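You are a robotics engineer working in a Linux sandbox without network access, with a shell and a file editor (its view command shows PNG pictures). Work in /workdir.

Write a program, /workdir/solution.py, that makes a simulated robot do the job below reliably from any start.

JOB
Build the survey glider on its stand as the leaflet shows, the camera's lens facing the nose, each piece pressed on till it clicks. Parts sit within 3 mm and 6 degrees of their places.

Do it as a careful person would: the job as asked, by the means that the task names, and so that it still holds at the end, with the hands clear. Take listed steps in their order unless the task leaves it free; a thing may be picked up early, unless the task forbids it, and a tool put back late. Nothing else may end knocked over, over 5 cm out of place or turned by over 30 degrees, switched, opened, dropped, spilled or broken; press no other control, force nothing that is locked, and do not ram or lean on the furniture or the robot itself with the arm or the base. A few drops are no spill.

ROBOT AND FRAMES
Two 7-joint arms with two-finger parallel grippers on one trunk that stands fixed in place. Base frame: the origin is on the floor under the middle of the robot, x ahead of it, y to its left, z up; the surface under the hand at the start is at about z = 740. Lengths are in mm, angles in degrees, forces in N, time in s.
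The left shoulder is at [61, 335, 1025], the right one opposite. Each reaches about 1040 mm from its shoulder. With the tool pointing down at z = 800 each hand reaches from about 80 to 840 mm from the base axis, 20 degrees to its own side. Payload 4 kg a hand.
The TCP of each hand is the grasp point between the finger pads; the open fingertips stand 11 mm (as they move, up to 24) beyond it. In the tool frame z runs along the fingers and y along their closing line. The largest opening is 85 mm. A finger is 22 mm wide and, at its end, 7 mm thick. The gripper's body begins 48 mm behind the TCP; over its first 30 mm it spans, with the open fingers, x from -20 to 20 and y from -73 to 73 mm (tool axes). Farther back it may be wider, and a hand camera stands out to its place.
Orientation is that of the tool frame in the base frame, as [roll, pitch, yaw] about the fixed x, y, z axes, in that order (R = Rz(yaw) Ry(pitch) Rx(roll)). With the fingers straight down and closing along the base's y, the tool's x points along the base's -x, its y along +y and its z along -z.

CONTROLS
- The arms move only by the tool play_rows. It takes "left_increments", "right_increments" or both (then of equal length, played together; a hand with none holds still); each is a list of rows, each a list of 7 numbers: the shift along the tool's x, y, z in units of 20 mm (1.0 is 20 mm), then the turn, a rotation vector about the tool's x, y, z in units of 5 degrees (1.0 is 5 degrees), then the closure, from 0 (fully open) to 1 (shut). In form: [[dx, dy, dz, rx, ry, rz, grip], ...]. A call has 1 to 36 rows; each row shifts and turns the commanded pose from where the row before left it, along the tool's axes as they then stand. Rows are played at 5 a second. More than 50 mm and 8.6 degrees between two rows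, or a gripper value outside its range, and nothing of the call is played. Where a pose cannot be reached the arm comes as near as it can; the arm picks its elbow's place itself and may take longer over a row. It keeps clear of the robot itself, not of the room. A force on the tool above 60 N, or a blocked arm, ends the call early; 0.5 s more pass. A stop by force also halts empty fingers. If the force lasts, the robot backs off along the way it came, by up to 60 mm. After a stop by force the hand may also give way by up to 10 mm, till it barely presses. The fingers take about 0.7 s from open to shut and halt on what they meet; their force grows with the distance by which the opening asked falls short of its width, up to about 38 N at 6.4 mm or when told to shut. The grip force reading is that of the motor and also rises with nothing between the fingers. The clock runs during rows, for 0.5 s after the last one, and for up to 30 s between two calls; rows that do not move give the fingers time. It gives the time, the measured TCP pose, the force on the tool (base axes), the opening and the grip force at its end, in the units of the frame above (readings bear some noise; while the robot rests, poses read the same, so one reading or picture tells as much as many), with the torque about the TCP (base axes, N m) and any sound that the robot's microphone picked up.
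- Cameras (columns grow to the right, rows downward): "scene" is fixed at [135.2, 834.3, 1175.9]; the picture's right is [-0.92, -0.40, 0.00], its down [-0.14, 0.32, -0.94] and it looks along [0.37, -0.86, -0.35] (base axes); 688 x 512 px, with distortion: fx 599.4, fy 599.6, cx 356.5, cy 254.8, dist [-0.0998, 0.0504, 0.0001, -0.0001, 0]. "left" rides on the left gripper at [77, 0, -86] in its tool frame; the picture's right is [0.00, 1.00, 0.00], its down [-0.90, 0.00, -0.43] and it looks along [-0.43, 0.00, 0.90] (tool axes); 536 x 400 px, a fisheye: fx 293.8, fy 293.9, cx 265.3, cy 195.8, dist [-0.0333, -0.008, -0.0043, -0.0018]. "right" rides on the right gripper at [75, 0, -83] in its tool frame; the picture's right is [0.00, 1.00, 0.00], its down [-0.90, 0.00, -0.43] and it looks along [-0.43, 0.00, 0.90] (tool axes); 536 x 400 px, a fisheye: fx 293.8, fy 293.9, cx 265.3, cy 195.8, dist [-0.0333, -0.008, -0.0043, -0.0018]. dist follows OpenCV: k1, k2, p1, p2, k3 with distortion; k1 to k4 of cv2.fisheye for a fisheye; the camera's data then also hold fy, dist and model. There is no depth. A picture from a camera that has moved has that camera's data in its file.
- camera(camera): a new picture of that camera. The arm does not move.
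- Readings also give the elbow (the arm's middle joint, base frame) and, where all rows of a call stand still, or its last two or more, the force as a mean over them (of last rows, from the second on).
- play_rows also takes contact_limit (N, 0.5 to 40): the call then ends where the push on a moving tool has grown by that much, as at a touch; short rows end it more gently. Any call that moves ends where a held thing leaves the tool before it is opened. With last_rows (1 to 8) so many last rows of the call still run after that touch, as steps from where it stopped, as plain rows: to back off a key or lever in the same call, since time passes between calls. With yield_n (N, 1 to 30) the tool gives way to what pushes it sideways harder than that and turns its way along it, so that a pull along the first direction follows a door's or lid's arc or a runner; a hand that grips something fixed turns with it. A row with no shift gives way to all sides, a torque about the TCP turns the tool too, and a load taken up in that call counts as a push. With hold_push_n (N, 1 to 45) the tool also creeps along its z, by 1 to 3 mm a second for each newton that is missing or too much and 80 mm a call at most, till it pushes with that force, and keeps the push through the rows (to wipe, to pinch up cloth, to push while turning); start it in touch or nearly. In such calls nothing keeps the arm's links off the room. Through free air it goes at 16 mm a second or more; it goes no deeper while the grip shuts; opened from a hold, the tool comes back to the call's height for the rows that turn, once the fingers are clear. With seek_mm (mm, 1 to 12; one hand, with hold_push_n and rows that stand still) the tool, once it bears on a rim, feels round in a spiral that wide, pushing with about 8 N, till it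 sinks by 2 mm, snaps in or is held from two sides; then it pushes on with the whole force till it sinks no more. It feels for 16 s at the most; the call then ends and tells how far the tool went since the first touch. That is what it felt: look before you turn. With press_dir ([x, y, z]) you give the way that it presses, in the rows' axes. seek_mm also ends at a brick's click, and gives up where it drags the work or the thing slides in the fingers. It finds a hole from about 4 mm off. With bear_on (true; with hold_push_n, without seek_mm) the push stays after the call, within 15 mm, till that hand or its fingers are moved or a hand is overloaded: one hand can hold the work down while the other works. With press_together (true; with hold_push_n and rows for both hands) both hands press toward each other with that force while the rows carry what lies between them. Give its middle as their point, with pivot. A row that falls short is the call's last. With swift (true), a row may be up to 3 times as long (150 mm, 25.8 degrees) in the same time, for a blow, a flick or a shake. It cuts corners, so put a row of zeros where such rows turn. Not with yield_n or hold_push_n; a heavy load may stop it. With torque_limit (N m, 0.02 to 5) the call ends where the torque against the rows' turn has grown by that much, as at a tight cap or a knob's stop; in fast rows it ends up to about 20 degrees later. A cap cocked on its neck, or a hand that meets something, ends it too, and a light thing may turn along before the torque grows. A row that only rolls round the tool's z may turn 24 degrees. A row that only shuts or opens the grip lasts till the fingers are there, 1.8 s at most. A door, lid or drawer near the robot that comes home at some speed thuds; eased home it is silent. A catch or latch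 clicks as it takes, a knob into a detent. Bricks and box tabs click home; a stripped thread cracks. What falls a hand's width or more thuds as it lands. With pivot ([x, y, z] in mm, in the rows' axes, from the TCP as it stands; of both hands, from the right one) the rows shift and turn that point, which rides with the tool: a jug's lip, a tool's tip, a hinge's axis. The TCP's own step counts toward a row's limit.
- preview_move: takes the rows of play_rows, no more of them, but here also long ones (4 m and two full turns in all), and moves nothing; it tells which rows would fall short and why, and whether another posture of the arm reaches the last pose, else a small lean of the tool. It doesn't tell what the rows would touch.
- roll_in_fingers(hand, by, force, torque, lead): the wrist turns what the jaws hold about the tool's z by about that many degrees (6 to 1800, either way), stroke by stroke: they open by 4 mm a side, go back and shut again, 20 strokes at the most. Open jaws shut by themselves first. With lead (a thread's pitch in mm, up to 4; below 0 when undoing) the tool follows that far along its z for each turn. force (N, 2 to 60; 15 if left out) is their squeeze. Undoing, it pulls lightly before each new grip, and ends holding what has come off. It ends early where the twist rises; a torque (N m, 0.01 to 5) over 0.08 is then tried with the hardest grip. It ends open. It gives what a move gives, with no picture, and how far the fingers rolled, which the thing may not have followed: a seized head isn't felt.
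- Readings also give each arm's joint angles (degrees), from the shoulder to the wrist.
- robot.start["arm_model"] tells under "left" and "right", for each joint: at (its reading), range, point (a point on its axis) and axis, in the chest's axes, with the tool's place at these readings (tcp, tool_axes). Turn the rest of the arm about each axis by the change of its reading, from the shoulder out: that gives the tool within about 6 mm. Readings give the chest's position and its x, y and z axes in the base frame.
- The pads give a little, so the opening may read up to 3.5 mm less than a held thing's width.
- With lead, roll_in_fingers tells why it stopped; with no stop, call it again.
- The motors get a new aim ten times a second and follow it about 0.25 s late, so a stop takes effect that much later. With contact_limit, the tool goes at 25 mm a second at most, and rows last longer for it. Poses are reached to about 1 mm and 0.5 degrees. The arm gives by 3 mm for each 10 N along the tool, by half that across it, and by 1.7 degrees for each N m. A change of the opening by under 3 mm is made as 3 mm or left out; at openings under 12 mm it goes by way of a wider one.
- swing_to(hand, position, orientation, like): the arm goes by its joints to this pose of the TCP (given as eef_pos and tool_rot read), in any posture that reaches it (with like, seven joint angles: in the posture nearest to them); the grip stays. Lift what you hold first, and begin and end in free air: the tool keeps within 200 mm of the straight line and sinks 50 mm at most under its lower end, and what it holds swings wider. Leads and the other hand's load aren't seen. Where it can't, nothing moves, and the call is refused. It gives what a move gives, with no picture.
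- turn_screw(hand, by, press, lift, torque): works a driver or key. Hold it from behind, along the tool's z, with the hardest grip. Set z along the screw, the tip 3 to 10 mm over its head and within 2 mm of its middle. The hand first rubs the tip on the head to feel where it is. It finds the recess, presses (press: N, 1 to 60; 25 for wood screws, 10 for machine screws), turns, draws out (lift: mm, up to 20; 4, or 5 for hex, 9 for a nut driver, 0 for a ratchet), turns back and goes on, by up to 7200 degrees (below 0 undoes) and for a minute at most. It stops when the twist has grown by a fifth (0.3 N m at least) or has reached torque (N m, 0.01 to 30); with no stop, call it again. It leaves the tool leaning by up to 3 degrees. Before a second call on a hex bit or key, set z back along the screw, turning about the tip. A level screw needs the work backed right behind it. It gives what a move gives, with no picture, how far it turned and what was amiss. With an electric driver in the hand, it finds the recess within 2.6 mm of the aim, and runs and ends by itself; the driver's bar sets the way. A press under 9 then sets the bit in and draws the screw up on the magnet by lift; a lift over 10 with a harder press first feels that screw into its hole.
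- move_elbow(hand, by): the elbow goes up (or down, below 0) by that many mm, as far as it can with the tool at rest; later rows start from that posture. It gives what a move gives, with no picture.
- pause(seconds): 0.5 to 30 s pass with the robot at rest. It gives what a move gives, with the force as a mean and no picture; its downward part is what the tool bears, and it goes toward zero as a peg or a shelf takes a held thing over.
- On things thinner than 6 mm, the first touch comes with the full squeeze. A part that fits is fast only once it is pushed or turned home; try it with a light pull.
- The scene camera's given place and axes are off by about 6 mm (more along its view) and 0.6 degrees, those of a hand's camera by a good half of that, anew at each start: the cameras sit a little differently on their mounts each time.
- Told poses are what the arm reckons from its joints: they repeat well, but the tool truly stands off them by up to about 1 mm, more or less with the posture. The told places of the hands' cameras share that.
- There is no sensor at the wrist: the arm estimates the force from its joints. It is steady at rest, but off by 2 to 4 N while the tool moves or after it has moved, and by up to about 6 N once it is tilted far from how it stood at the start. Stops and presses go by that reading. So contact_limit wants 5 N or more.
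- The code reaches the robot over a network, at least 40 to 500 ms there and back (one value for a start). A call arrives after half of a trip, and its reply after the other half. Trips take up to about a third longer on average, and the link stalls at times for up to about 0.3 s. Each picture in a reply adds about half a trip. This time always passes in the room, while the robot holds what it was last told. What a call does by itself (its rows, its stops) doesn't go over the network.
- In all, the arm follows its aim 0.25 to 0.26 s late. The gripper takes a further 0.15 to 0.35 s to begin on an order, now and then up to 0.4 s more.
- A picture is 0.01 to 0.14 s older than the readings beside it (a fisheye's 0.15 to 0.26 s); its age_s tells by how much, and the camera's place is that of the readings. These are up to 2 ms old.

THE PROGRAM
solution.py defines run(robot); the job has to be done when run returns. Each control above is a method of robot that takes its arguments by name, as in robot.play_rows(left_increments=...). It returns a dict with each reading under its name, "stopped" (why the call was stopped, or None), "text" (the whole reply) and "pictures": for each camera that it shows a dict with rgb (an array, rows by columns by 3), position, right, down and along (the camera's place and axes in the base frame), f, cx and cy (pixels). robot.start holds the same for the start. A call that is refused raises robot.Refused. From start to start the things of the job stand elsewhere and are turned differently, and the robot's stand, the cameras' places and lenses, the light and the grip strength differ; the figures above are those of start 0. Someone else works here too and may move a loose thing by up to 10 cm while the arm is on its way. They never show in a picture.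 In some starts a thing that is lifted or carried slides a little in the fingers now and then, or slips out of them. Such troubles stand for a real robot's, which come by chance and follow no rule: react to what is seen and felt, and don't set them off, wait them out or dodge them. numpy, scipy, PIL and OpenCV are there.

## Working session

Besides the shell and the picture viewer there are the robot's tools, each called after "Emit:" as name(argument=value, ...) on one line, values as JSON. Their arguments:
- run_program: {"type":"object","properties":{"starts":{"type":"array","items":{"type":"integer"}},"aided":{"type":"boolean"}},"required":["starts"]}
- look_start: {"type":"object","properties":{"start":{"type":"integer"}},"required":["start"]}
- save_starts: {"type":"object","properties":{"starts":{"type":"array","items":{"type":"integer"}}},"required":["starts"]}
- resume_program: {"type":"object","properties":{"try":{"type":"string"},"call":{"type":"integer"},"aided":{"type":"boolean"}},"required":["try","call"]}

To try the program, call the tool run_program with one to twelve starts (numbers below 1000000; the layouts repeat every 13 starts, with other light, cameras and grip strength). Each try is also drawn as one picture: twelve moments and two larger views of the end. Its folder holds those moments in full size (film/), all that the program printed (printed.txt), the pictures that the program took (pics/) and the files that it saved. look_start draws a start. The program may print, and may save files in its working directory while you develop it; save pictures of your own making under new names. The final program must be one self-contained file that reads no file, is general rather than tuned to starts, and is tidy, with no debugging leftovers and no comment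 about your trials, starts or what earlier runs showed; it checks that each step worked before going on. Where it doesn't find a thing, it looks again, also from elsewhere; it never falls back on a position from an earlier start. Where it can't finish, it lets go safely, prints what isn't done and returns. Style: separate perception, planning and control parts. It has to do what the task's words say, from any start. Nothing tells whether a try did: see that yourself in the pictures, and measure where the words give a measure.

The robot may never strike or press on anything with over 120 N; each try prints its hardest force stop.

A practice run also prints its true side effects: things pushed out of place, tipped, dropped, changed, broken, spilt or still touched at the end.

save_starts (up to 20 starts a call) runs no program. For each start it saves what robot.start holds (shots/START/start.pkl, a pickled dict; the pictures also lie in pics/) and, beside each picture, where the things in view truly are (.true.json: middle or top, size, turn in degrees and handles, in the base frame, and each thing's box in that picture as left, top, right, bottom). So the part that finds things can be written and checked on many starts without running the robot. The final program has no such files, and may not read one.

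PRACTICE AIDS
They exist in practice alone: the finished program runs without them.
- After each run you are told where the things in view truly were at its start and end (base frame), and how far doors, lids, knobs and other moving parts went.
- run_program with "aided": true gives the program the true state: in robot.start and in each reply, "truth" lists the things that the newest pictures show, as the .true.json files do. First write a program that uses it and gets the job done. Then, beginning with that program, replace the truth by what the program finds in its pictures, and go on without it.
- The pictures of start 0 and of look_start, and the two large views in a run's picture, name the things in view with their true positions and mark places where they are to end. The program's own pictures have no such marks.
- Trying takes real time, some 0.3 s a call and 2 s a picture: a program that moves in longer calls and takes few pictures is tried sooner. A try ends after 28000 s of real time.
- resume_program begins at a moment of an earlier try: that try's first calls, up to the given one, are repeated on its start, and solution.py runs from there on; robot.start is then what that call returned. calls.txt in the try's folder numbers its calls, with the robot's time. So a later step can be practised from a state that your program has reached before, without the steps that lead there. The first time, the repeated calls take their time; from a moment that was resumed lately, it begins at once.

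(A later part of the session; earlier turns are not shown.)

```bash
cd /workdir; cat src/c2_search.py
```

```text
# ======================================================================================================
# Perception: finding things
# ======================================================================================================

LYING_SLACK, STRAY_SLACK = (15, 15, 4, 5, 5, 20), (8, 8, 8, 15, 15, 15)
SURE, LIKELY, POSSIBLE = 0.6, 0.48, 0.37


def calibrate_on_pads(views):
    """Shifts the common mount of one open hand's views till the finger pads stand where the pictures show them."""
    rest = Shape([solid for i, solid in enumerate(fingers(85).solids) if i not in (0, 5)])
    pads = Body(PADS, np.eye(4), (6, 6, 6, 0.01, 0.01, 0.01))
    fit([pads], [view.seen_from(np.eye(4), [(rest, np.eye(4))]) for view in views], reaches=(20, 12, 6, 3, 2))
    for view in views:
        view.mount = shift(-pads.place[:3, 3]) @ view.mount


def calibrate_on_board(board, view_sets):
    """Turns each hand's mount about the pads till all views agree on the board. Gives the board's pose."""
    body = Body(BOARD_WITH_RACK, board, (5, 5, 0.1, 0.01, 0.01, 2))
    fit([body], sum(view_sets, []), reaches=(6, 4, 3),
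        loose=[(views, (0.01, 0.01, 0.01, 0.1, 0.1, 0.1)) for views in view_sets])
    return body.place


def top_view(views, colour, corner, cell, size):
    """A map of the board's plane: for each cell, how much of the views that show it see the colour there (0 to 1)."""
    cells = np.dstack([pixel_grid(size) * cell + corner, np.full(size, BOARD_TOP)])
    total, weight = np.zeros(size), np.full(size, 1e-3)
    for view in views:
        pixels = view.project(cells).astype(np.float32)
        free = view.uncovered([]).astype(np.float32)
        share = cv2.remap(free, pixels, None, cv2.INTER_NEAREST) * unit(view.eye - cells)[..., 2] ** 4
        total, weight = total + share * cv2.remap(view.alike(colour), pixels, None, cv2.INTER_LINEAR), weight + share
    return (total / weight).astype(np.float32)


def best_match(picture, stencil):
    """The highest correlation of a stencil with a picture, and the pixel of the stencil's corner there."""
    _, score, _, at = cv2.minMaxLoc(cv2.matchTemplate(picture, stencil, cv2.TM_CCORR))
    return score, np.array(at)


def find_board(views):
    """The pose of the board, with x pointing away from the robot, or None."""
    corner, cell = np.array([0.0, -800.0]), 5.0
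    green, tried = top_view(views, "board", corner, cell, (320, 220)), []
    for yaw in range(-30, 31, 2):
        points = np.dstack([(pixel_grid((201, 141)) - (70, 100)) * cell, np.zeros((201, 141))])
        inside, near = (over_board(points, turn(Z * yaw), margin) for margin in (-4, 25))
        score, at = best_match(green, (2.0 * inside - near).astype(np.float32))
        tried.append((score, shift((*((at + (70, 100)) * cell + corner), BOARD_TOP)) @ turn(Z * yaw)))
    board = Body(BOARD_WITH_RACK, max(tried, key=lambda entry: entry[0])[1], (30, 30, 0.01, 0.01, 0.01, 10))
    fit([board], views, reaches=(20, 10, 5, 3))
    return board.place if board.support > 0.2 else None


def find_leaflet(views, board):
    """The pose of the leaflet, which leans on its easel behind the board."""
    across, up = np.meshgrid(np.linspace(-1.15, 1.15, 17), np.linspace(-0.15, 1.15, 11))
    points = np.stack([148 * up, 210 * across, 8 + 257 * up], -1).reshape(-1, 3)
    sign = np.where((np.abs(across) < 1) & (up > 0) & (up < 1), 1.0, -1.0).ravel()
    places = [board @ shift((x, y, TABLE_TOP - BOARD_TOP)) @ turn(Z * yaw) for x in range(130, 280, 15)
              for y in range(-210, 211, 20) for yaw in range(-20, 21, 5)]
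    points, scores = np.array([apply(place, points) for place in places]), 0.0
    for view in views:
        paper = (cv2.blur(view.alike("white"), (7, 7)) - 0.35) * view.uncovered([])
        seen = cv2.remap(paper, view.project(points).astype(np.float32), None, cv2.INTER_NEAREST)
        scores = scores + seen @ sign
    leaflet = Body(LEAFLET, places[np.argmax(scores)], (15, 15, 0.01, 0.01, 0.01, 5))
    fit([leaflet], views, reaches=(12, 6, 3))
    return leaflet.place


def beyond_board(points, board, margin=0.0):
    """How far points lie outside the board's outline, once that is widened by a margin; 0 inside."""
    return np.maximum(np.abs(apply(inverse(board), points)[..., :2]) - np.add((150, 390), margin), 0).max(-1)


def over_board(points, board, margin=0.0):
    return beyond_board(points, board, margin) == 0


def ground_level(points, board, margin=0.0):
    return np.where(over_board(points, board, margin), BOARD_TOP, TABLE_TOP)


def disc(size):
    return cv2.getStructuringElement(cv2.MORPH_ELLIPSE, (size, size))


def foot_among(known, part=FOOT):
    return [(part, place) for shape, place in known if shape is STAND.shape]


class ColourMap:
    """Where a view shows a colour, with the beam's holes and rings filled in.

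    free masks the pixels in which a piece of that colour would show against the known things.
    """

    def __init__(self, view, colour, known):
        self.view, self.colour = view, colour
        self.alike = cv2.morphologyEx(view.alike(colour), cv2.MORPH_CLOSE, disc(15 if colour == "red" else 3))
        merging = [(Shape([solid]), place) for shape, place in known for solid in shape.solids
                   if solid.colour == colour or shape is LEAFLET or colour == "dark" and shape is not RACK]
        self.free = view.uncovered(merging)
        if colour == "dark":
            self.add_foot([entry for entry in merging if entry[0].solids != FOOT.solids], foot_among(known, FOOT_TOP))

    def add_foot(self, over, foot):
        """On the stand's dark foot, where nothing lies over it, takes what is darker still for the colour."""
        bare = self.view.uncovered(over) & ~self.view.uncovered(foot, 0)
        if bare.any():
            light = np.log(cv2.GaussianBlur(self.view.rgb, (0, 0), 0.8).max(-1))
            darker = cv2.morphologyEx(ramp(np.median(light[bare]) - light, 0.2, 0.6), cv2.MORPH_CLOSE, disc(7))
            self.alike, self.free = np.where(bare, darker, self.alike), self.free | bare

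    def patches(self, board):
        """Each patch of the colour on or near the board, as (how unclear it is, pixels)."""
        view, whole = self.view, self.view.uncovered([], 5)
        mask = cv2.morphologyEx(((self.alike > 0.5) & self.free).astype(np.uint8), cv2.MORPH_OPEN, np.ones((3, 3)))
        _, labels, stats, _ = cv2.connectedComponentsWithStats(mask)
        for label in np.nonzero(stats[1:, cv2.CC_STAT_AREA] >= 40)[0] + 1:
            pixels = np.argwhere(labels == label)[:, ::-1]
            points = view.ground(pixels, BOARD_TOP + 8)
            pixels = pixels[over_board(points, board @ shift(X * 60), 160) & (unit(view.eye - points)[:, 2] > 0.6)]
            if len(pixels) >= 40:
                spot, cut = view.ground(pixels.mean(0), BOARD_TOP), not whole[pixels[:, 1], pixels[:, 0]].all()
                yield np.linalg.norm(spot - view.eye) + 200 * cut + 200 * (not over_board(spot, board)), pixels


def stencil_of(view, shape, place, zoom):
    """A picture of a shape, positive on it and negative just around it; also the pixel of that picture's corner."""
    polygons = [view.patch(solid, place) * zoom for solid in shape.solids]
    corner = np.floor(np.vstack(polygons).min(0)) - 3
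    size = (np.ceil(np.vstack(polygons).max(0)) + 4 - corner).astype(int)
    covered = np.zeros(size[::-1], np.uint8)
    for polygon in polygons:
        cv2.fillConvexPoly(covered, ((polygon - corner) * 8).round().astype(np.int32), 1, shift=3)
    rim = cv2.dilate(covered, np.ones((5, 5), np.uint8)) - covered
    return (covered - 0.7 * rim).astype(np.float32), corner


def lying_guesses(kind, pixels, source, board):
    """Poses in which a piece that lies on the board or the table would cover a patch of a colour map; best first."""
    view = source.view
    level = float(ground_level(view.ground(pixels.mean(0), BOARD_TOP + 8), board))
    spot = view.ground(pixels.mean(0), level + 8)
    size = kind.shape.radius * view.focal[0] / np.linalg.norm(spot - view.eye)
    if not 0.08 * size ** 2 < len(pixels) < 14 * size ** 2:
        return []
    zoom = min(1.0, 30 / size)
    low, high = (pixels.min(0) - 2 * size - 12) * zoom, (pixels.max(0) + 2 * size + 12) * zoom
    picture = cv2.warpAffine(cv2.GaussianBlur((source.alike - 0.5) * source.free, (0, 0), 0.4 / zoom),
                             np.column_stack([zoom * np.eye(2), -low]), tuple(np.ceil(high - low).astype(int)))
    found = []
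    for rank, up in enumerate(kind.ups):
        tried = []
        for yaw in np.linspace(0, 360, 4 * int(np.clip(kind.shape.radius / 5, 6, 18)), endpoint=False):
            place = shift((*spot[:2], level)) @ turn(Z * yaw) @ kind.resting(up)
            stencil, corner = stencil_of(view, kind.shape, place, zoom)
            if (np.array(stencil.shape) <= picture.shape).all():
                score, at = best_match(picture, stencil)
                middle = apply(place, kind.shape.centre)
                moved = view.ground(view.project(middle) + (at + low - corner) / zoom, middle[2])
                tried.append((2 * score / np.abs(stencil).sum(), shift(moved - middle) @ place))
        found += [(score - 0.03 * (rank > 0), place) for score, place in distinct(kind, tried, 2 if rank else 4, 0.3)]
    found.sort(key=lambda entry: -entry[0])
    return [place for score, place in found if score > found[0][0] - 0.15]


def carve(points, maps, known):
    """How far (-2 to 1) some colour maps agree that points lie in a piece of their colour; 0 where none can tell."""
    grid, total, weight = points.reshape(-1, *points.shape[-2:]), 0.0, 1.0
    for each in maps:
        pixels, sight = each.view.project(grid).astype(np.float32), (grid - each.view.eye).reshape(-1, 3)
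        free, alike = (cv2.remap(picture.astype(np.float32), pixels, None, cv2.INTER_LINEAR).ravel()
                       for picture in (each.free, each.alike))
        free *= first_hit(each.view.eye, unit(sight), known) > np.linalg.norm(sight, axis=1)
        total, weight = total + free * (3 * ramp(alike, 0.15, 0.6) - 2), weight + free
    return np.where(points[..., 2] < TABLE_TOP, -2.0, (total / weight).reshape(points.shape[:-1]))


def stray_guesses(kind, pixels, source, maps, known):
    """Poses, at any height and tilt, in which a piece would be on a patch of one colour map and on its colour in all.

    A hundred random poses are each improved by trial and error; the best of them come first.
    """
    sweep = np.array([source.view.ground(pixels[::len(pixels) // 40], height) for height in range(744, 890, 3)])
    agreed = carve(sweep, maps, known) > 0.55
    if agreed.any(0).mean() < 0.4:
        return []
    cloud, reach, cell = sweep[agreed], 1.3 * kind.shape.radius, np.clip(kind.shape.radius / 16, 2, 4)
    low = np.maximum(np.percentile(cloud, 10, axis=0) - reach, (-np.inf, -np.inf, TABLE_TOP - 8))
    high = np.minimum(np.percentile(cloud, 90, axis=0) + reach, (np.inf, np.inf, 900))
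    room = carve(np.stack(np.meshgrid(*map(np.arange, low, high, [cell] * 3), indexing="ij"), -1), maps, known)
    random = np.random.default_rng(0)
    points = kind.core - kind.shape.centre
    levers = [np.linalg.norm(cross(points, axis), axis=1).max() for axis in (X, Y, Z)]
    turns = Rotation.random(12000, random)
    middles = random.choice(cloud, len(turns)) - turns.apply(random.choice(points, len(turns)))
    for spread in (12, 8, 6, 5, 4, 3, 2, 1.5, 1, 0):
        cells = (turns.as_matrix() @ points.T + (middles - low)[..., None]).swapaxes(0, 1) / cell
        scores = map_coordinates(gaussian_filter(room, spread / 3 / cell), cells, order=1, cval=-2).mean(1)
        best = scores.reshape(100, -1).argmax(1) + np.arange(0, len(scores), len(scores) // 100)
        found = [(scores[i], pose(turns[i].as_matrix(), middles[i]) @ shift(-kind.shape.centre)) for i in best]
        noise = random.normal(0, spread, (4000, 6)) * random.random((4000, 1))
        turns = turns[best.repeat(40)] * Rotation.from_rotvec(noise[:, :3] / levers)
        middles = middles[best.repeat(40)] + noise[:, 3:]
    return [place for _, place in distinct(kind, found, 6, max(0.1, scores.max() - 0.15))]


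def distinct(kind, scored, count, least):
    """The best few of some (score, pose) that score more than least, leaving out near repeats."""
    kept = []
    for score, place in sorted(scored, key=lambda entry: -entry[0]):
        if score > least and len(kept) < count and not any(similar(kind, place, p) for _, p in kept):
            kept.append((score, place))
    return kept


def similar(kind, a, b):
    """Whether two poses of a piece differ so little that a fit would lead from one to the other."""
    return any(distance < 10 and twist < 35
               for distance, twist in (apart(a @ twin, b, kind.shape.centre) for twin in kind.twins))


def best_views(views, shape, place, count=4):
    """Those of the views that show a placed shape, nearest first."""
    middle = apply(place, shape.centre)
    showing = [view for view in views if view.shows(view.project(middle), 12)]
    return sorted(showing, key=lambda view: np.linalg.norm(middle - view.eye))[:count]


def refine(kind, place, views, blockers, slack=LYING_SLACK):
    """The fitted body of a piece that lies near a pose."""
    body = Body(kind.shape, place, slack)
    views = best_views(views, kind.shape, place)
    if views:
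        fit([body], views, blockers, reaches=(8, 4, 3, 2))
    return body


def credit(kind, body):
    """The evidence for a fitted piece, with a bonus if it lies the usual way up."""
    usual = min(angle(body.place[2, :3] @ twin[:3, :3], kind.ups[0]) for twin in kind.twins) < 45
    return body.evidence + 0.03 * body.seen * usual


def remeasure(kind, place, views, blockers):
    """Like refine, but also tries the poses that a fit can't reach: slid along the piece, or turned to look alike."""
    best = refine(kind, place, views, blockers)
    lengthwise = np.eye(3)[np.ptp(kind.shape.corners, axis=0).argmax()]
    for slide in (10, -10):
        if best.support < 0.7:
            rival = refine(kind, best.place @ shift(slide * lengthwise), views, blockers)
            best = rival if rival.evidence > best.evidence + 3 else best
    rivals = [refine(kind, best.place @ mix_up, views, blockers) for mix_up in kind.mix_ups]
    return max([best, *rivals], key=lambda body: credit(kind, body) + 3 * (body is best))


def belief(body, board):
    """How far a find can be trusted: its support, less if little of it shows or if it lies off the board."""
    return body.support - 10 / (body.seen + 40) - 0.1 * (not over_board(apply(body.place, body.pivot), board))


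def is_plausible(kind, body, maps, known, board):
    """Whether a fitted piece neither floats nor is sunk in the ground or in the stand's foot, and is on its colour.

    The better its outline fits, the less of its colour has to show.
    """
    height, least = gap(kind.shape, body.place, [(GROUND, board)]), 0.1 - 0.6 * ramp(belief(body, board), 0.59, 0.66)
    return (height > -7 and gap(kind.shape, body.place, foot_among(known)) > -3.5
            and min(height, gap(kind.shape, body.place, known)) < 7
            and carve(apply(body.place, kind.core)[None], maps, known).mean() > least)


def explain(pixels, source, maps, known, board):
    """The (kind, body) that fits a patch best: lying on the ground or else, given enough views, anywhere. Or None."""
    def best_fits(guesses, slack, count, least):
        fits = [(kind, refine(kind, place, views, known, slack)) for kind in kinds for place in guesses(kind)]
        fits = ((kind, remeasure(kind, body.place, views, known))
                for kind, body in sorted(fits, key=lambda entry: -credit(*entry))[:count + 2] if body.support > least)
        return list(itertools.islice((f for f in fits if is_plausible(*f, maps, known, board)), count))

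    views, kinds = [each.view for each in maps], [kind for kind in KINDS if kind.colour == source.colour]
    found = best_fits(lambda kind: lying_guesses(kind, pixels, source, board), LYING_SLACK, 1, 0.3)
    if len(views) > 3 and kinds != [STAND] and not any(body.support > 0.66 for _, body in found):
        spot = source.view.ground(pixels.mean(0), BOARD_TOP)
        near = heapq.nsmallest(6, maps, key=lambda each: np.linalg.norm(each.view.eye - spot))
        found += best_fits(lambda kind: stray_guesses(kind, pixels, source, near, known), STRAY_SLACK, 3, 0.45)
    return max(found, key=lambda entry: credit(*entry), default=None)


def discover(wanted, views, known, board, least):
    """Finds pieces of one colour beside the known (shape, pose); wanted lists a kind for each piece.

    Gives (kind, body): first the sure finds, then those with the least belief that don't overlap these.
    """
    wanted, known, sure, doubtful, tried_spots = list(wanted), list(known), [], [], []
    maps = [ColourMap(view, wanted[0].colour, known) for view in views]
    patches = [(*patch, source) for source in maps for patch in source.patches(board)]
    for _, pixels, source in sorted(patches, key=lambda patch: patch[0]):
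        while wanted and len(pixels := pixels[source.free[pixels[:, 1], pixels[:, 0]]]) >= 40:
            spot = source.view.ground(pixels.mean(0), BOARD_TOP + 8)
            if sum(np.linalg.norm(spot - tried_spot) < 15 for tried_spot in tried_spots) >= 2:
                break
            tried_spots.append(spot)
            kind, body = explain(pixels, source, maps, known, board) or (None, None)
            if kind not in wanted:
                break
            if belief(body, board) < SURE:
                doubtful += [(kind, body)] * bool(belief(body, board) > least)
                break
            sure.append((kind, body))
            wanted.remove(kind)
            known.append((kind.shape, body.place))
            for each in maps:
                each.free &= each.view.uncovered(known[-1:])
    for kind, body in sorted(doubtful, key=lambda entry: -entry[1].evidence):
        if kind in wanted and gap(kind.shape, body.place, [(k.shape, b.place) for k, b in sure]) > -3:
            sure.append((kind, body))
            wanted.remove(kind)
    return sure
```

```bash
cd /workdir; cat src/g_job.py
```

```text
# ======================================================================================================
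# The job
# ======================================================================================================

SURVEY_STATIONS = [(560, 340), (450, 220), (570, 100), (440, -10)]
MOST_ASKEW = 1.7  # How far the play on its pins may shift a seated piece's middle.


class GiveUp(Exception):
    """The job can't be finished."""


class Mover:
    """Takes the hands through the scene."""

    def __init__(self, robot):
        self.rig = Rig(robot)
        self.eyes, self.scene = Eyes(self.rig), Scene(self.rig)

    def holds(self, hand):
        return bool(self.scene.hold) and self.scene.hold.hand == hand

    def go(self, hand, goal, step=40.0, **options):
        """One straight move, which has to arrive, and with the held piece."""
        arrived = self.rig.move(hand, goal, step, **options)
        if self.scene.hold and self.rig.opening(self.scene.hold.hand) < 1.5:
            raise Slip("the fingers are empty")
        if not arrived:
            raise Mishap(f"the {hand} hand did not get where it should")

    @contextlib.contextmanager
    def attempt(self, hand, tool):
        """Notes a setback at this pose if what it encloses fails, other than by a slip."""
        try:
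            yield
        except Mishap as mishap:
            self.scene.setbacks += [] if isinstance(mishap, Slip) else [(hand, tool)]
            raise

    def route(self, hand, goal, opening=0.0):
        """The legs of a clear way to a pose that the arm can follow, or None."""
        self.rig.lift_elbow(hand)
        ways = routes(self.scene, hand, goal, max(self.rig.opening(hand), opening))
        return next((legs for legs in ways if self.rig.can_go(hand, legs)), None)

    def travel(self, hand, goal, opening=0.0, legs=None):
        """Goes to a pose by a clear way, and brings empty fingers to an opening."""
        rig, scene, widest = self.rig, self.scene, gripper(max(self.rig.opening(hand), opening))
        with self.attempt(hand, goal):
            legs = legs or self.route(hand, goal, opening)
            for which in (other(hand), hand):
                if not legs and not self.parked(which) and (which == hand or not self.holds(which)):
                    self.park(which)
                    legs = self.route(hand, goal, opening)
            if not legs:
                raise Mishap(f"there is no clear way for the {hand} hand")
            for leg, roll in legs:
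                if opening and gap(widest, rig.tool(hand), scene.obstacles() + scene.hand(other(hand))) > 8:
                    rig.order_opening(hand, opening)
                self.go(hand, leg, 20 if self.holds(hand) else 40, roll=roll)
                rig.lift_elbow(hand)
        if opening and abs(rig.opening(hand) - opening) > 4:
            rig.set_opening(hand, opening)

    def parked(self, hand):
        return apart(self.rig.tool(hand), home(hand))[0] < 15

    def park(self, hand):
        """Takes a hand home, and its arm back to the easy posture."""
        rig = self.rig
        if not self.parked(hand):
            legs = self.route(hand, home(hand)) or next(routes(self.scene, hand, home(hand), rig.opening(hand)), [])
            for leg, roll in legs:
                if not rig.move(hand, leg, roll=roll):
                    break
                rig.lift_elbow(hand)
            self.rise(hand, 1030)
        if not self.parked(hand) or np.abs(rig.joints(hand) - posture(hand, home(hand)).joints).max() > 45:
            rig.swing(hand, home(hand))
        if not self.parked(hand):
            raise Mishap(f"the {hand} hand can't get home")

    def rise(self, hand, height):
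        tool = self.rig.tool(hand)
        if tool[2, 3] < height - 5:
            self.rig.move(hand, shift(Z * (height - tool[2, 3])) @ tool)


class Finder(Mover):
    """Finds out where things are, and keeps track of them."""

    def __init__(self, robot):
        super().__init__(robot)
        self.false_finds, self.last_sighting, self.searched = [], np.zeros(3), False

    def lose(self, piece, last_place):
        piece.place, self.last_sighting, self.searched = None, last_place[:3, 3], False

    def survey(self):
        """Brings the hands home, calibrates the cameras and finds the board, the leaflet and the kit."""
        rig, eyes, scene = self.rig, self.eyes, self.scene
        views = {hand: [eyes.view(hand, rig.reading["pictures"][hand])] for hand in SIDE}
        for hand in SIDE:
            self.rise(hand, 1070)
        for hand in ("right", "left", "right"):
            if not self.parked(hand) and not rig.swing(hand, home(hand)):
                rig.move(hand, home(hand))
        for aside in (0, 70):
            for hand in SIDE:
                for x, y in SURVEY_STATIONS:
                    rig.move(hand, pose(home(hand)[:3, :3], (x - aside, (y + aside) * SIDE[hand], 1040 + aside / 2)))
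                    views[hand].append(eyes.view(hand))
                rig.move(hand, home(hand))
            scene.board = eyes.calibrate(views)
            if scene.board is not None:
                scene.leaflet = find_leaflet(views["left"] + views["right"], scene.board)
                return self.identify(views["left"] + views["right"], POSSIBLE)
        raise GiveUp("the board is nowhere to be seen")

    def identify(self, views, least):
        """Looks for the stand and the pieces, where these are missing, in some views; least is the belief needed."""
        scene = self.scene
        if scene.base is None:
            for _, stand_body in discover([STAND], views, scene.things(), scene.board, POSSIBLE):
                bodies = [glider_body(scene.built, stand_body.place @ twin) for twin in STAND.twins]
                for body in bodies:
                    fit([body], best_views(views, body.shape, body.place), scene.surroundings())
                best = max(bodies, key=lambda body: body.evidence)
                scene.base = best.place if best.support > least - 0.07 else None
        for _, group in itertools.groupby(scene.missing(), lambda piece: piece.kind.colour):
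            wanted = [piece.kind for piece in group]
            for kind, body in discover(wanted, views, scene.things() + self.false_finds, scene.board, least):
                scene.locate(next(piece for piece in scene.missing() if piece.kind is kind), body.place)

    def search(self):
        """Looks for what is missing from more and more places, first near where it was last seen."""
        scene, views, self.searched = self.scene, [], True
        for stations, least in zip(search_rounds(scene.board, self.last_sighting), (LIKELY, POSSIBLE)):
            for index, (hand, tool) in enumerate(stations):
                if scene.base is not None and not scene.missing():
                    return
                self.park(other(hand))
                if not self.holds(hand) and (legs := self.route(hand, tool, FULL_OPENING)):
                    self.travel(hand, tool, FULL_OPENING, legs)
                    views.append(self.eyes.view(hand))
                if index == len(stations) - 1:
                    self.identify(views, least)
                elif len(views) > 1:
                    self.identify(views[-5:], SURE)
        if self.false_finds:
            self.false_finds = []
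            self.identify(views, POSSIBLE)

    def track(self, target, views):
        """Measures a lying piece and its neighbours again. Raises a Mishap if one of them is no longer there."""
        scene, expected = self.scene, target.place
        near = [piece for piece in scene.lying()
                if gap(piece.kind.shape, piece.place, [(target.kind.shape, expected)], 60) < 60]
        for piece in sorted(near, key=lambda piece: piece is not target):
            things = scene.things(but=[piece])
            body = remeasure(piece.kind, piece.place, views, things)
            support = min(body.support, support_in(body, views[-1]) + 0.1)
            if (support > fair_support(piece.kind, body.place, things) and body.seen > 30 if piece is target
                    else support > 0.8 and body.seen > 60):
                scene.locate(piece, brought_to_rest(piece.kind, body, views[-1], scene.board, things))
            elif piece is target or support < 0.25 and body.seen > 150:
                self.lose(piece, piece.place)
                self.identify(views[-1:], LIKELY)
                if piece.place is None:
                    self.false_finds += [(piece.kind.shape, expected)] if piece is target and support < 0.35 else []
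                    raise Mishap(f"the {piece.kind.name} is no longer where it was seen")

    def sight_glider(self, views, in_the_way):
        """Measures the glider in a view from each hand, and with it how far the second arm disagrees with the first."""
        scene = self.scene
        glider = glider_body(scene.built, scene.base)
        fit([glider], views, scene.surroundings() + [in_the_way], (12, 6, 3, 2), [(views[1:], OTHER_ARM_SLACK)])
        scene.base = glider.place if glider.support > 0.25 else None
        if scene.base is None:
            raise Mishap("the stand is no longer where it was seen")

    def sight_held(self, *hands, with_glider=False):
        """Measures the held piece, and the glider if asked, with these hands' cameras.

        Gives the piece's pose as the first of these hands has to take it, since the arms don't quite agree.
        """
        scene, hold, views = self.scene, self.scene.hold, [self.eyes.view(hand) for hand in hands]
        kind, own = hold.piece.kind, views[hands.index(hold.hand)]
        if with_glider:
            self.sight_glider(views, (kind.shape, own.tool @ hold.inside))
        body, inside = held_body(kind, hold.inside, own, views, scene.things(), [] if with_glider else views[1:])
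        mix_up = mix_up_of(kind, body, scene.things()) if len(views) > 1 and not hold.passed else None
        if mix_up is not None:
            hold.inside = inside @ mix_up
            raise Mishap(f"the {kind.name} is held another way round than was thought")
        if body.support <= 0.3:
            hold.doubtful = True
            raise Mishap(f"the {kind.name} doesn't sit in the fingers as it should")
        hold.inside = inside
        return body.place

    def sight_seated(self, step, seat, hand):
        """The pose in the beam's frame of a piece that has been let go on its seat, or None if it isn't there."""
        scene, views = self.scene, [self.eyes.view(hand), self.eyes.view(other(hand))]
        self.sight_glider(views, (step.kind.shape, scene.base @ seat))
        body = seated_body(step, scene.base @ seat, views, scene.things())
        there = body.support > 0.4 and min(support_in(body, view) for view in views) > 0.23
        return inverse(scene.base) @ body.place if there else None


@dataclass
class Placing:
    """A piece that has been brought to its seat, and is not yet known to sit there; heard counts the sounds before."""
    hold: Hold
    seat: np.ndarray
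    heard: int


class Builder(Finder):
    """Builds the glider."""

    def __init__(self, robot):
        super().__init__(robot)
        self.moved_aside, self.placing = [], None

    def build(self):
        self.survey()
        while self.scene.to_do:
            self.carry_out(self.scene.to_do[0])

    def carry_out(self, step):
        """Does whatever brings a step nearer, in the scene as it is, till its piece is seated."""
        scene, mishaps = self.scene, 0
        for _ in range(40):
            try:
                self.advance(step)
            except Mishap as mishap:
                print(f"{step.name}: {mishap}")
                mishaps += 1
                self.recover(mishap, start_afresh=mishaps % 3 == 0)
            if step not in scene.to_do:
                return print(f"{step.name}: done")
            if mishaps > 9:
                break
        raise GiveUp(f"{step.name}: too many tries")

    def advance(self, step):
        scene, hold, planner = self.scene, self.scene.hold, StepPlanner(self.scene, step)
        if scene.base is None:
            self.search()
        if scene.base is None:
            raise GiveUp("the stand is nowhere to be seen")
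        if not hold:
            return self.confirm(step) if self.placing else self.fetch(step)
        self.placing = None
        use = hold.grip.use if hold.piece.kind is step.kind and not hold.doubtful else SHIFTING
        if use == PRESSING and (seating := planner.seating(hold.hand, hold.inside, hold.grip.width)):
            return self.seat(step, seating.seat)
        near = self.rig.tool(hold.hand)[:3, 3]
        if use != SHIFTING and (meeting := planner.meeting(hold.hand, hold.inside, hold.grip.width, near)):
            return self.hand_over(meeting)
        return self.put_down()

    def recover(self, mishap, start_afresh):
        """Takes the empty hands home.

        To start afresh, a held piece is taken there too and then put down, and one that was let go without a click
        is looked for anew.
        """
        scene = self.scene
        if scene.hold and isinstance(mishap, Slip):
            self.lose(scene.hold.piece, self.rig.tool(scene.hold.hand))
            scene.hold = None
        if scene.hold and start_afresh:
            scene.hold.doubtful = True
        elif self.placing and start_afresh and not self.clicked():
            self.lose(self.placing.hold.piece, self.rig.tool(self.placing.hold.hand))
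            self.placing = None
        for hand in sorted(SIDE, key=self.holds):
            if start_afresh or not self.holds(hand):
                with contextlib.suppress(Mishap):
                    self.park(hand)

    def fetch(self, step):
        """Picks up a piece for a step, or first moves aside one that is or would be in the way."""
        scene, planner = self.scene, StepPlanner(self.scene, step)
        needed = all(piece.place is None for piece in scene.loose if piece.kind is step.kind)
        if scene.missing() and (needed or not self.searched):
            self.search()
        wanted = [piece for piece in scene.lying() if piece.kind is step.kind]
        if not wanted:
            raise GiveUp(f"the {step.kind.name} is nowhere to be seen")
        movable = [piece for piece in scene.lying() if piece not in self.moved_aside]
        aside = overshadowed(scene, step, [piece for piece in movable if piece not in wanted])
        fallen = [piece for piece in wanted if gap(piece.kind.shape, piece.place, scene.glider()) < 3]
        plan = None if aside else planner.pick(fallen) or planner.pick(wanted)
        if not aside and (not plan or plan.cost > NUDGING_COST):
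            aside = blocking(scene, wanted, movable)
        if aside:
            self.take(plan_pick(scene, [aside]))
            if scene.hold:
                self.moved_aside.append(aside)
                self.put_down()
        elif plan:
            self.take(plan, planner.sequel)
        else:
            for piece in wanted:
                self.lose(piece, piece.place)
            raise Mishap(f"the fingers can't get at the {step.kind.name}")

    def take(self, plan, sequel=None):
        """Looks at a lying piece from near by, grips it and lifts it; or leaves it, if it lies worse than thought."""
        scene, rig, hand, piece = self.scene, self.rig, plan.hand, plan.piece
        whole_cost, own_cost, views = plan.cost, approach(scene, hand, piece, plan.grasp).cost, []
        self.park(other(hand))
        self.travel(hand, lookout(scene, hand, plan), FULL_OPENING)
        for _ in range(3):
            views = views[-1:] + [self.eyes.view(hand)]
            self.track(piece, views)
            plan = approach(scene, hand, piece, plan.grasp)
            if not plan or plan.cost > own_cost + 1:
                if not (plan := plan_pick(scene, [piece], [hand], whole_cost + 4, sequel)):
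                    return
                own_cost = approach(scene, hand, piece, plan.grasp).cost
            if len(views) > 1 and on_line(rig.tool(hand), plan.tool) and abs(rig.opening(hand) - plan.opening) < 4:
                break
            self.travel(hand, backed_off(plan.tool, plan.opening, scene.things()), plan.opening)
        self.close_on(hand, piece.kind, plan.tool, plan.grasp.grip.width)
        scene.hold = Hold(hand, piece, gripped(plan.grasp, inverse(rig.tool(hand)) @ piece.place), plan.grasp.grip)
        piece.place, self.false_finds = None, []
        self.go(hand, way_out(scene, hand), 15)
        self.sight_held(hand)

    def close_on(self, hand, kind, tool, width):
        """Goes in gently and grips. Backs out again if the fingers meet something, or don't find that width."""
        rig, start, opening = self.rig, self.rig.tool(hand), self.rig.opening(hand)
        if rig.move(hand, tool, 12, contact_limit=10):
            with contextlib.suppress(Slip):
                rig.set_opening(hand, 0)
                if 0.94 * width < rig.opening(hand) < width + 4:
                    return
            rig.set_opening(hand, opening)
        rig.move(hand, start, 15)
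        self.scene.setbacks.append((hand, tool))
        raise Mishap(f"the fingers did not get hold of the {kind.name}")

    def let_go(self, hand, width, things):
        """Opens the fingers a little, and draws them back till they are clear of these things."""
        self.rig.set_opening(hand, width + 11)
        self.go(hand, backed_off(self.rig.tool(hand), width + 11, things), 20)

    def hand_over(self, meeting):
        """Holds the piece out, and has the other hand take it."""
        scene, rig, hold, grasp = self.scene, self.rig, self.scene.hold, meeting.grasp
        giver, taker, kind, opening = hold.hand, other(hold.hand), hold.piece.kind, grasp.grip.width + 14
        self.travel(giver, meeting.place @ inverse(hold.inside))
        place = rig.tool(giver) @ hold.inside
        for _ in range(3):
            self.travel(taker, backed_off(place @ grasp.tool, opening, scene.hand(giver)), opening)
            place = self.sight_held(taker, giver)
            if on_line(rig.tool(taker), place @ grasp.tool):
                break
        if min(gap(gripper(o), grasp.tool, [(gripper(hold.grip.width), inverse(hold.inside))])
               for o in (grasp.grip.width, opening)) < 1:
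            raise Mishap(f"the {kind.name} has shifted in the fingers")
        self.close_on(taker, kind, place @ grasp.tool, grasp.grip.width)
        scene.hold = Hold(taker, hold.piece, gripped(grasp, inverse(rig.tool(taker)) @ place), grasp.grip, True)
        self.let_go(giver, hold.grip.width, scene.hand(taker))
        self.sight_held(taker, giver)

    def put_down(self):
        """Lays the held piece on a free spot of the board."""
        scene, rig, hold = self.scene, self.rig, self.scene.hold
        self.park(other(hold.hand))
        spot = plan_put_down(scene, 30, 12) or plan_put_down(scene, 15, 5)
        if not spot:
            raise GiveUp(f"there is no room to put the {hold.piece.kind.name} down")
        tool = spot.place @ inverse(hold.inside)
        tool = shift(Z * max(0, -gap(gripper(hold.grip.width), tool, [(GROUND, scene.board)]))) @ tool
        self.travel(hold.hand, shift(Z * (40 if hold.doubtful else 20)) @ tool)
        rig.move(hold.hand, shift(-Z) @ tool, 6, contact_limit=6)
        hold.piece.place, scene.hold = spot.place, None
        self.let_go(hold.hand, hold.grip.width, scene.things())

    def seat(self, step, seat):
        """Brings the held piece to its seat, presses it on and lets go."""
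        scene, rig, hold = self.scene, self.rig, self.scene.hold
        free, above = other(hold.hand), self.over(seat, step.stroke + 18)
        if SIDE[free] * (rig.tool(free) - above)[1, 3] < 40:
            self.park(free)
        self.travel(hold.hand, above)
        self.placing = Placing(hold, seat, len(rig.sounds))
        self.watch(free, apply(scene.base @ seat, Z * (step.stroke + 5)))
        with self.attempt(hold.hand, self.over(seat, 0)):
            self.insert(step, seat)
        self.release()

    def release(self):
        scene, hold = self.scene, self.scene.hold
        place, scene.hold = self.rig.tool(hold.hand) @ hold.inside, None
        self.let_go(hold.hand, hold.grip.width, scene.things() + [(hold.piece.kind.shape, place)])

    def clicked(self):
        """Whether the piece that is being placed has snapped on, and has not popped off again."""
        return self.rig.sounds[self.placing.heard:][-1:] == ["snap"]

    def confirm(self, step):
        """Makes sure that a piece which has been let go has clicked and sits where it should; else presses it again."""
        scene, rig, hold, seat = self.scene, self.rig, self.placing.hold, self.placing.seat
        hand, grasp, holds_fast = hold.hand, nearest_grasp(hold).tool, False
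        if self.parked(hand):
            self.travel(hand, shift(Z * (step.stroke + 50)) @ scene.base @ seat @ grasp, hold.grip.width + 11)
            self.watch(other(hand), apply(scene.base @ seat, Z * 20))
        for presses in range(5):
            place = self.sight_seated(step, seat, hand)
            if place is None or np.linalg.norm((place - seat)[:2, 3]) > 6 or apart(place, seat)[1] > 20:
                self.placing = None
                self.lose(hold.piece, scene.base @ seat)
                raise Mishap(f"the {step.kind.name} is not on its seat")
            error = offset(seat, place)
            askew = np.linalg.norm((offset(seat, place, step.kind.shape.centre) - error)[:2])
            in_place = np.linalg.norm(error[:2]) < 4.5 and error[2] < 2.5 and np.linalg.norm(error[3:]) < 5
            if in_place and (askew <= MOST_ASKEW or presses > 1) and (self.clicked() or holds_fast):
                self.placing = None
                return scene.mark_done(step, hold.piece, seat)
            if presses < 4:
                place = scene.base @ pose(seat[:3, :3], place[:3, 3])
                self.close_on(hand, step.kind, place @ grasp, hold.grip.width)
                scene.hold = replace(hold, inside=inverse(rig.tool(hand)) @ place)
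                if in_place and askew > MOST_ASKEW:
                    rig.move(hand, turn(-Z * error[5], place[:3, 3]) @ rig.aim[hand])
                if presses == 3 and not self.clicked():
                    holds_fast = self.try_pull(step, seat, error[2])
                rig.push_down(hand, max(error[2], 0))
                self.release()
        raise Mishap(f"the {step.kind.name} does not go home")

    def try_pull(self, step, seat, height):
        """Pulls lightly at a piece that has not clicked. A loose one may be the wrong way round, and is taken off."""
        rig, hold = self.rig, self.scene.hold
        start = rig.tool(hold.hand)
        rig.move(hold.hand, shift(Z * 12) @ start, 3, contact_limit=10 if height < 2.5 else 22)
        if self.height_over(seat) < height + 4:
            return rig.move(hold.hand, start, 3)
        hold.doubtful = True
        self.go(hold.hand, self.over(seat, step.stroke + 15), 6)
        raise Mishap(f"the {step.kind.name} does not click")

    def over(self, seat, height):
        """The tool's pose that has the held piece at a height over its seat."""
        return self.scene.base @ shift(Z * height) @ seat @ inverse(self.scene.hold.inside)

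    def watch(self, hand, point):
        """Brings the free hand to where its camera sees a point from the side; if it can't, it looks on from home."""
        other_eye = apply(self.rig.tool(other(hand)), self.eyes.mount[other(hand)][:3, 3])
        for _ in range(2):
            for _ in range(4):
                tool = next(viewpoints(self.scene, hand, self.eyes.mount[hand], point, other_eye), home(hand))
                if legs := self.route(hand, tool, FULL_OPENING):
                    return self.travel(hand, tool, FULL_OPENING, legs)
                self.scene.setbacks.append((hand, tool))
            self.park(hand)

    def insert(self, step, seat):
        """Lines the held piece up and presses, till it has gone on."""
        rig, hand = self.rig, self.scene.hold.hand
        for seek in (3, 5, 7):
            for height in (9, 4):
                self.height_over(seat)
                self.go(hand, self.over(shift(Y * step.aside) @ seat, step.stroke + height), 6)
            rig.feel_in(hand, seek)
            if self.clicked():
                return
            if (height := self.height_over(seat)) < step.stroke - 5:
                return self.push_home(step, seat, height)
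            self.go(hand, shift(Z * 16) @ rig.tool(hand), 8)
        raise Mishap(f"the {step.kind.name} does not go on")

    def push_home(self, step, seat, height):
        """Eases a piece that has gone on without a click, sets it straight and pushes again."""
        hand = self.scene.hold.hand
        for aside in (2 * step.aside, 3 * step.aside):
            self.rig.move(hand, self.over(shift(Y * aside * (height > 3)) @ seat, height + 2), 4)
            self.rig.push_down(hand, height + 2)
            if self.clicked() or (height := self.height_over(seat)) < 3:
                return

    def height_over(self, seat):
        """Measures the held piece and the glider with both cameras; gives the piece's height over its seat."""
        hand = self.scene.hold.hand
        place = self.sight_held(hand, other(hand), with_glider=True)
        return (inverse(self.scene.base) @ place - seat)[2, 3]

    def withdraw(self):
        """Puts down what is still held, and takes the hands clear."""
        if self.scene.hold and self.scene.base is not None:
            with contextlib.suppress(Mishap, GiveUp):
                self.put_down()
        for hand in SIDE if self.scene.leaflet is not None else ():
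            with contextlib.suppress(Mishap):
                self.park(hand)


def run(robot):
    builder = Builder(robot)
    try:
        builder.build()
    except GiveUp as reason:
        print(f"Stopping: {reason}.")
    builder.withdraw()
    left = [step.name for step in builder.scene.to_do]
    print("Not done: " + ", ".join(left) + "." if left else "The glider is built.")
```

```bash
cd /workdir; cat dev/track1.py; echo ------; cat dev/track2.py; echo -----; cat dev/surv4.py; echo ----; cat dev/find1.py; echo ---; cat dev/surv3.py
```

```text
from views import *
import re
ims=[]
for run in sys.argv[1:]:
    if not os.path.exists(run_dir(run)+'/calls.txt'): continue
    R=RunData(run); L=open(R.d+'/log.txt').read().split('\n'); N=0; cpu=0
    for i,l in enumerate(L):
        m=re.search(r'([\d.]+)  take (left|right) (.*?) (\[.*?\])',l)
        if not m: continue
        t=float(m.group(1)); st=R.state(t+.05); b=builder(st); sc=b.scene; sc.hold=None
        ps=[p for p in sc.lying() if p.kind.name==m.group(3) and np.linalg.norm(p.place[:3,3]-eval(m.group(4)))<6]
        if not ps: continue
        p=ps[0]; place=p.place; V=[]
        for l2 in L[i+1:]:
            if ' take ' in l2 or 'closed' in l2 or 'EXC' in l2: break
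            m2=re.search(r'([\d.]+)   track#(\d+)',l2)
            if not m2: continue
            V=V[-1:]+R.after(float(m2.group(1))); th=sc.things(but=[p]); N+=1
            a=remeasure(p.kind,place,V,th); t0=time.process_time(); c=lying_body(p.kind,place,V,sc.board,th); cpu+=time.process_time()-t0
            d=min(apart(a.place@tw,c.place,p.kind.shape.centre) for tw in p.kind.twins)
            if d[0]>.5:
                print(run,m2.group(2),p.kind.name,f'{a.support:.2f}/{a.evidence:.0f} -> {c.support:.2f}/{c.evidence:.0f}',np.round(d),apply(c.place,p.kind.shape.centre).round(),flush=True)
                ims+=[label(draw([q.traces[0]],240,30),f'{run} {m2.group(2)}') for q in (a,c)]
            place=brought_to_rest(p.kind,c,V[-1],sc.board,th)
    print(run,N,f'{cpu:.0f}s',flush=True)
if ims: grid(ims[:36],os.environ.get('O','/workdir/v/a.png'),6)
------
from views import *
R=RunData('029_start48'); ims=[]
for ts in ([638.5],[638.5,642.3],[737.1],[737.1,740.8]):
    st=R.state(ts[0]); b=builder(st); sc=b.scene; sc.hold=None
    p=min((p for p in sc.lying() if p.kind is SHORT_PIN),key=lambda p:np.linalg.norm(p.place[:2,3]-(320,-370))); V=[R.after(t)[0] for t in ts]; th=sc.things(but=[p]); kind=p.kind
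    best=remeasure(kind,p.place,V,th); view=V[-1]; print(ts,round(best.support,2),round(best.evidence),round(best.seen))
    pixels = np.argwhere(view.uncovered([], 0) & ~view.uncovered([(kind.shape, best.place)], 0))[:, ::-1]; M=ColourMap(view, kind.colour, th)
    G=lying_guesses(kind,pixels,M,sc.board); c=pixels.mean(0)
    ims.append(cv2.resize(cv2.getRectSubPix(np.dstack([(255*M.alike*M.free).astype(np.uint8)]*3),(120,120),tuple(map(float,c))),(240,240)))
    for g in G:
        r=refine(kind,g,V,th); print('  ',apply(g,kind.shape.centre).round(),g[:3,2].round(2),round(r.support,2),round(r.evidence),round(r.seen)); ims.append(draw([r.traces[0]],240,30))
    g=frame(Z,np.array([.86,.5,0]),(0,0,0)); g=shift(np.array([308,-382,756])-apply(g,kind.shape.centre))@g; r=refine(kind,g,V,th); print('  true',round(r.support,2),round(r.evidence),round(r.seen)); ims.append(label(draw([r.traces[0]],240,30),'true'))
grid(ims,'v/a.png',6)
-----
"""surv4.py RUN x y: what explain does at patches near a point"""
from views import *
import sol
run=sys.argv[1]; P0=np.array([float(sys.argv[2]),float(sys.argv[3])]); ims=[]
_e=sol.explain; _r=sol.refine; ON=[0]
def rf(kind,place,views,blockers,slack=LYING_SLACK):
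    b=_r(kind,place,views,blockers,slack)
    if ON[0]: print('   refine',kind.name,'stray' if slack==STRAY_SLACK else 'lying',apply(place,kind.shape.centre).round(),place[2,2].round(2),'->',apply(b.place,kind.shape.centre).round(),b.place[:3,2].round(2),f's{b.support:.2f} e{b.evidence:.0f} seen{b.seen:.0f}',[round(support_in(b,t.view),2) for t in b.traces or []])
    return b
sol.refine=rf
def ex(pixels,source,maps,known,board):
    spot=source.view.ground(pixels.mean(0),BOARD_TOP+8); ON[0]=np.linalg.norm(spot[:2]-P0)<40
    if ON[0]:
        print('patch',source.colour,len(pixels),spot.round()); im=np.clip(source.view.rgb,0,255).astype(np.uint8)[:,:,::-1].copy(); im2=im.copy(); im2[pixels[:,1],pixels[:,0]]=(255,0,255); al=np.dstack([(255*source.alike*source.free).astype(np.uint8)]*3)
        c=source.view.project(np.array([*P0,756])).astype(int)
        for q in (im,im2,al): ims.append(cv2.resize(cv2.getRectSubPix(q,(100,100),tuple(map(float,c))),(300,300),interpolation=cv2.INTER_CUBIC))
    r=_e(pixels,source,maps,known,board)
    if ON[0] and r: print(' =>',r[0].name,apply(r[1].place,r[0].shape.centre).round(),round(belief(r[1],board),2)); ims.extend(draw([t],300,30) for t in r[1].traces[:3])
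    ON[0]=0
    return r
sol.explain=ex
R=RunData(run); st=int(R.d.split('start')[-1])
R.st={**R.st,'mount':dict(R.st['told']),'hold':None}; vs=[R.view(n) for n in sorted(R.pics)[:8]]
P={h:json.load(open(f'{R.d}/pics/000_{h}.json')) for h in SIDE}; tools={h:Eyes.camera(P[h])@inverse(R.st['told'][h]) for h in SIDE}
for h in SIDE:
    p=P[h]; p['rgb']=np.array(Image.open(f'{R.d}/pics/000_{h}.png').convert('RGB')); tool=tools[h]; g=board_colour(p['rgb'])
    v=View(p,tool,R.st['told'][h],BOARD_GREEN if g is None else g,[(fingers(85),tool),(gripper(85),tools[other(h)])]); v.hand=h; vs.insert(0,v)
b=builder(R.st); sc=b.scene=Scene(b.rig); V={h:[v for v in vs if v.hand==h] for h in SIDE}
sc.board=b.eyes.calibrate(V); sc.leaflet=find_leaflet(vs,sc.board); b.identify(V['left']+V['right'],POSSIBLE)
grid(ims,'/workdir/v/a.png',3)
----
"""find1.py RUN mishapN t0 t1: identify offline in the search views"""
import sys
from views import *
R=RunData(sys.argv[1]); st=pickle.load(open(R.d+f'/mishap_{sys.argv[2]}.pkl','rb')); b=builder(st); sc=b.scene
sc.hold=None
ns=[n for n in sorted(R.pics) if float(sys.argv[3])<R.times.get(n,1e9)<float(sys.argv[4])]; V=[R.view(n) for n in ns]; print(len(V),'views; missing',[p.kind.name for p in sc.missing()])
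kinds=[p.kind for p in sc.missing()]; ims=[]
for i in range(2,min(len(V),int(os.environ.get('N',5)))+1):
    t=time.time(); r=discover(kinds,V[max(0,i-5):i],sc.things(),sc.board,POSSIBLE)
    print(i,[(k.name,round(q.support,2),round(belief(q,sc.board),2),round(q.seen),apply(q.place,k.shape.centre).round(1).tolist(),q.place[2,:3].round(2).tolist()) for k,q in r],f'{time.time()-t:.1f}s')
for k,q in r: ims+=[draw([t],300,30) for t in q.traces]
if ims and not os.environ.get('RAW'): grid(ims,'/workdir/v/a.png',4)
else: grid([np.clip(v.rgb,0,255).astype(np.uint8)[:,:,::-1] for v in V[:6]],'/workdir/v/a.png',3)
---
from views import *
import sol
_e=sol.explain; OUT=[]
def ex(pixels,source,maps,known,board):
    r=_e(pixels,source,maps,known,board)
    if r and r[1].support>.42:
        k,b=r; c=apply(b.place,k.shape.centre); e=min([np.linalg.norm(c-t['centre']) for t in T if t['name']==k.name],default=999)
        f=carve(apply(b.place,k.core)[None],maps,known).mean(); V=best_views([m.view for m in maps],k.shape,b.place); g=carve(apply(b.place,k.core)[None],[m for m in maps if m.view in V],known).mean()
        OUT.append(f"{k.name[:3]}{'' if e<15 else '!'} {belief(b,board):.2f}")
    return r
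sol.explain=ex
for run in sys.argv[1:]:
    R=RunData(run); st=int(R.d.split('start')[-1]); T=truth(st); t0=time.time(); OUT.clear()
    R.st={**R.st,'mount':dict(R.st['told']),'hold':None}; vs=[R.view(n) for n in sorted(R.pics)[:8]]
    P={h:json.load(open(f'{R.d}/pics/000_{h}.json')) for h in SIDE}; tools={h:Eyes.camera(P[h])@inverse(R.st['told'][h]) for h in SIDE}
    for h in SIDE:
        p=P[h]; p['rgb']=np.array(Image.open(f'{R.d}/pics/000_{h}.png').convert('RGB')); tool=tools[h]; g=board_colour(p['rgb'])
        v=View(p,tool,R.st['told'][h],BOARD_GREEN if g is None else g,[(fingers(85),tool),(gripper(85),tools[other(h)])]); v.hand=h; vs.insert(0,v)
    b=builder(R.st); sc=b.scene=Scene(b.rig); V={h:[v for v in vs if v.hand==h] for h in SIDE}
    sc.board=b.eyes.calibrate(V); sc.leaflet=find_leaflet(vs,sc.board); b.identify(V['left']+V['right'],POSSIBLE); print(run,f'{time.time()-t0:.0f}s',[p.kind.name for p in sc.missing()],' '.join(dict.fromkeys(OUT)),flush=True)
```

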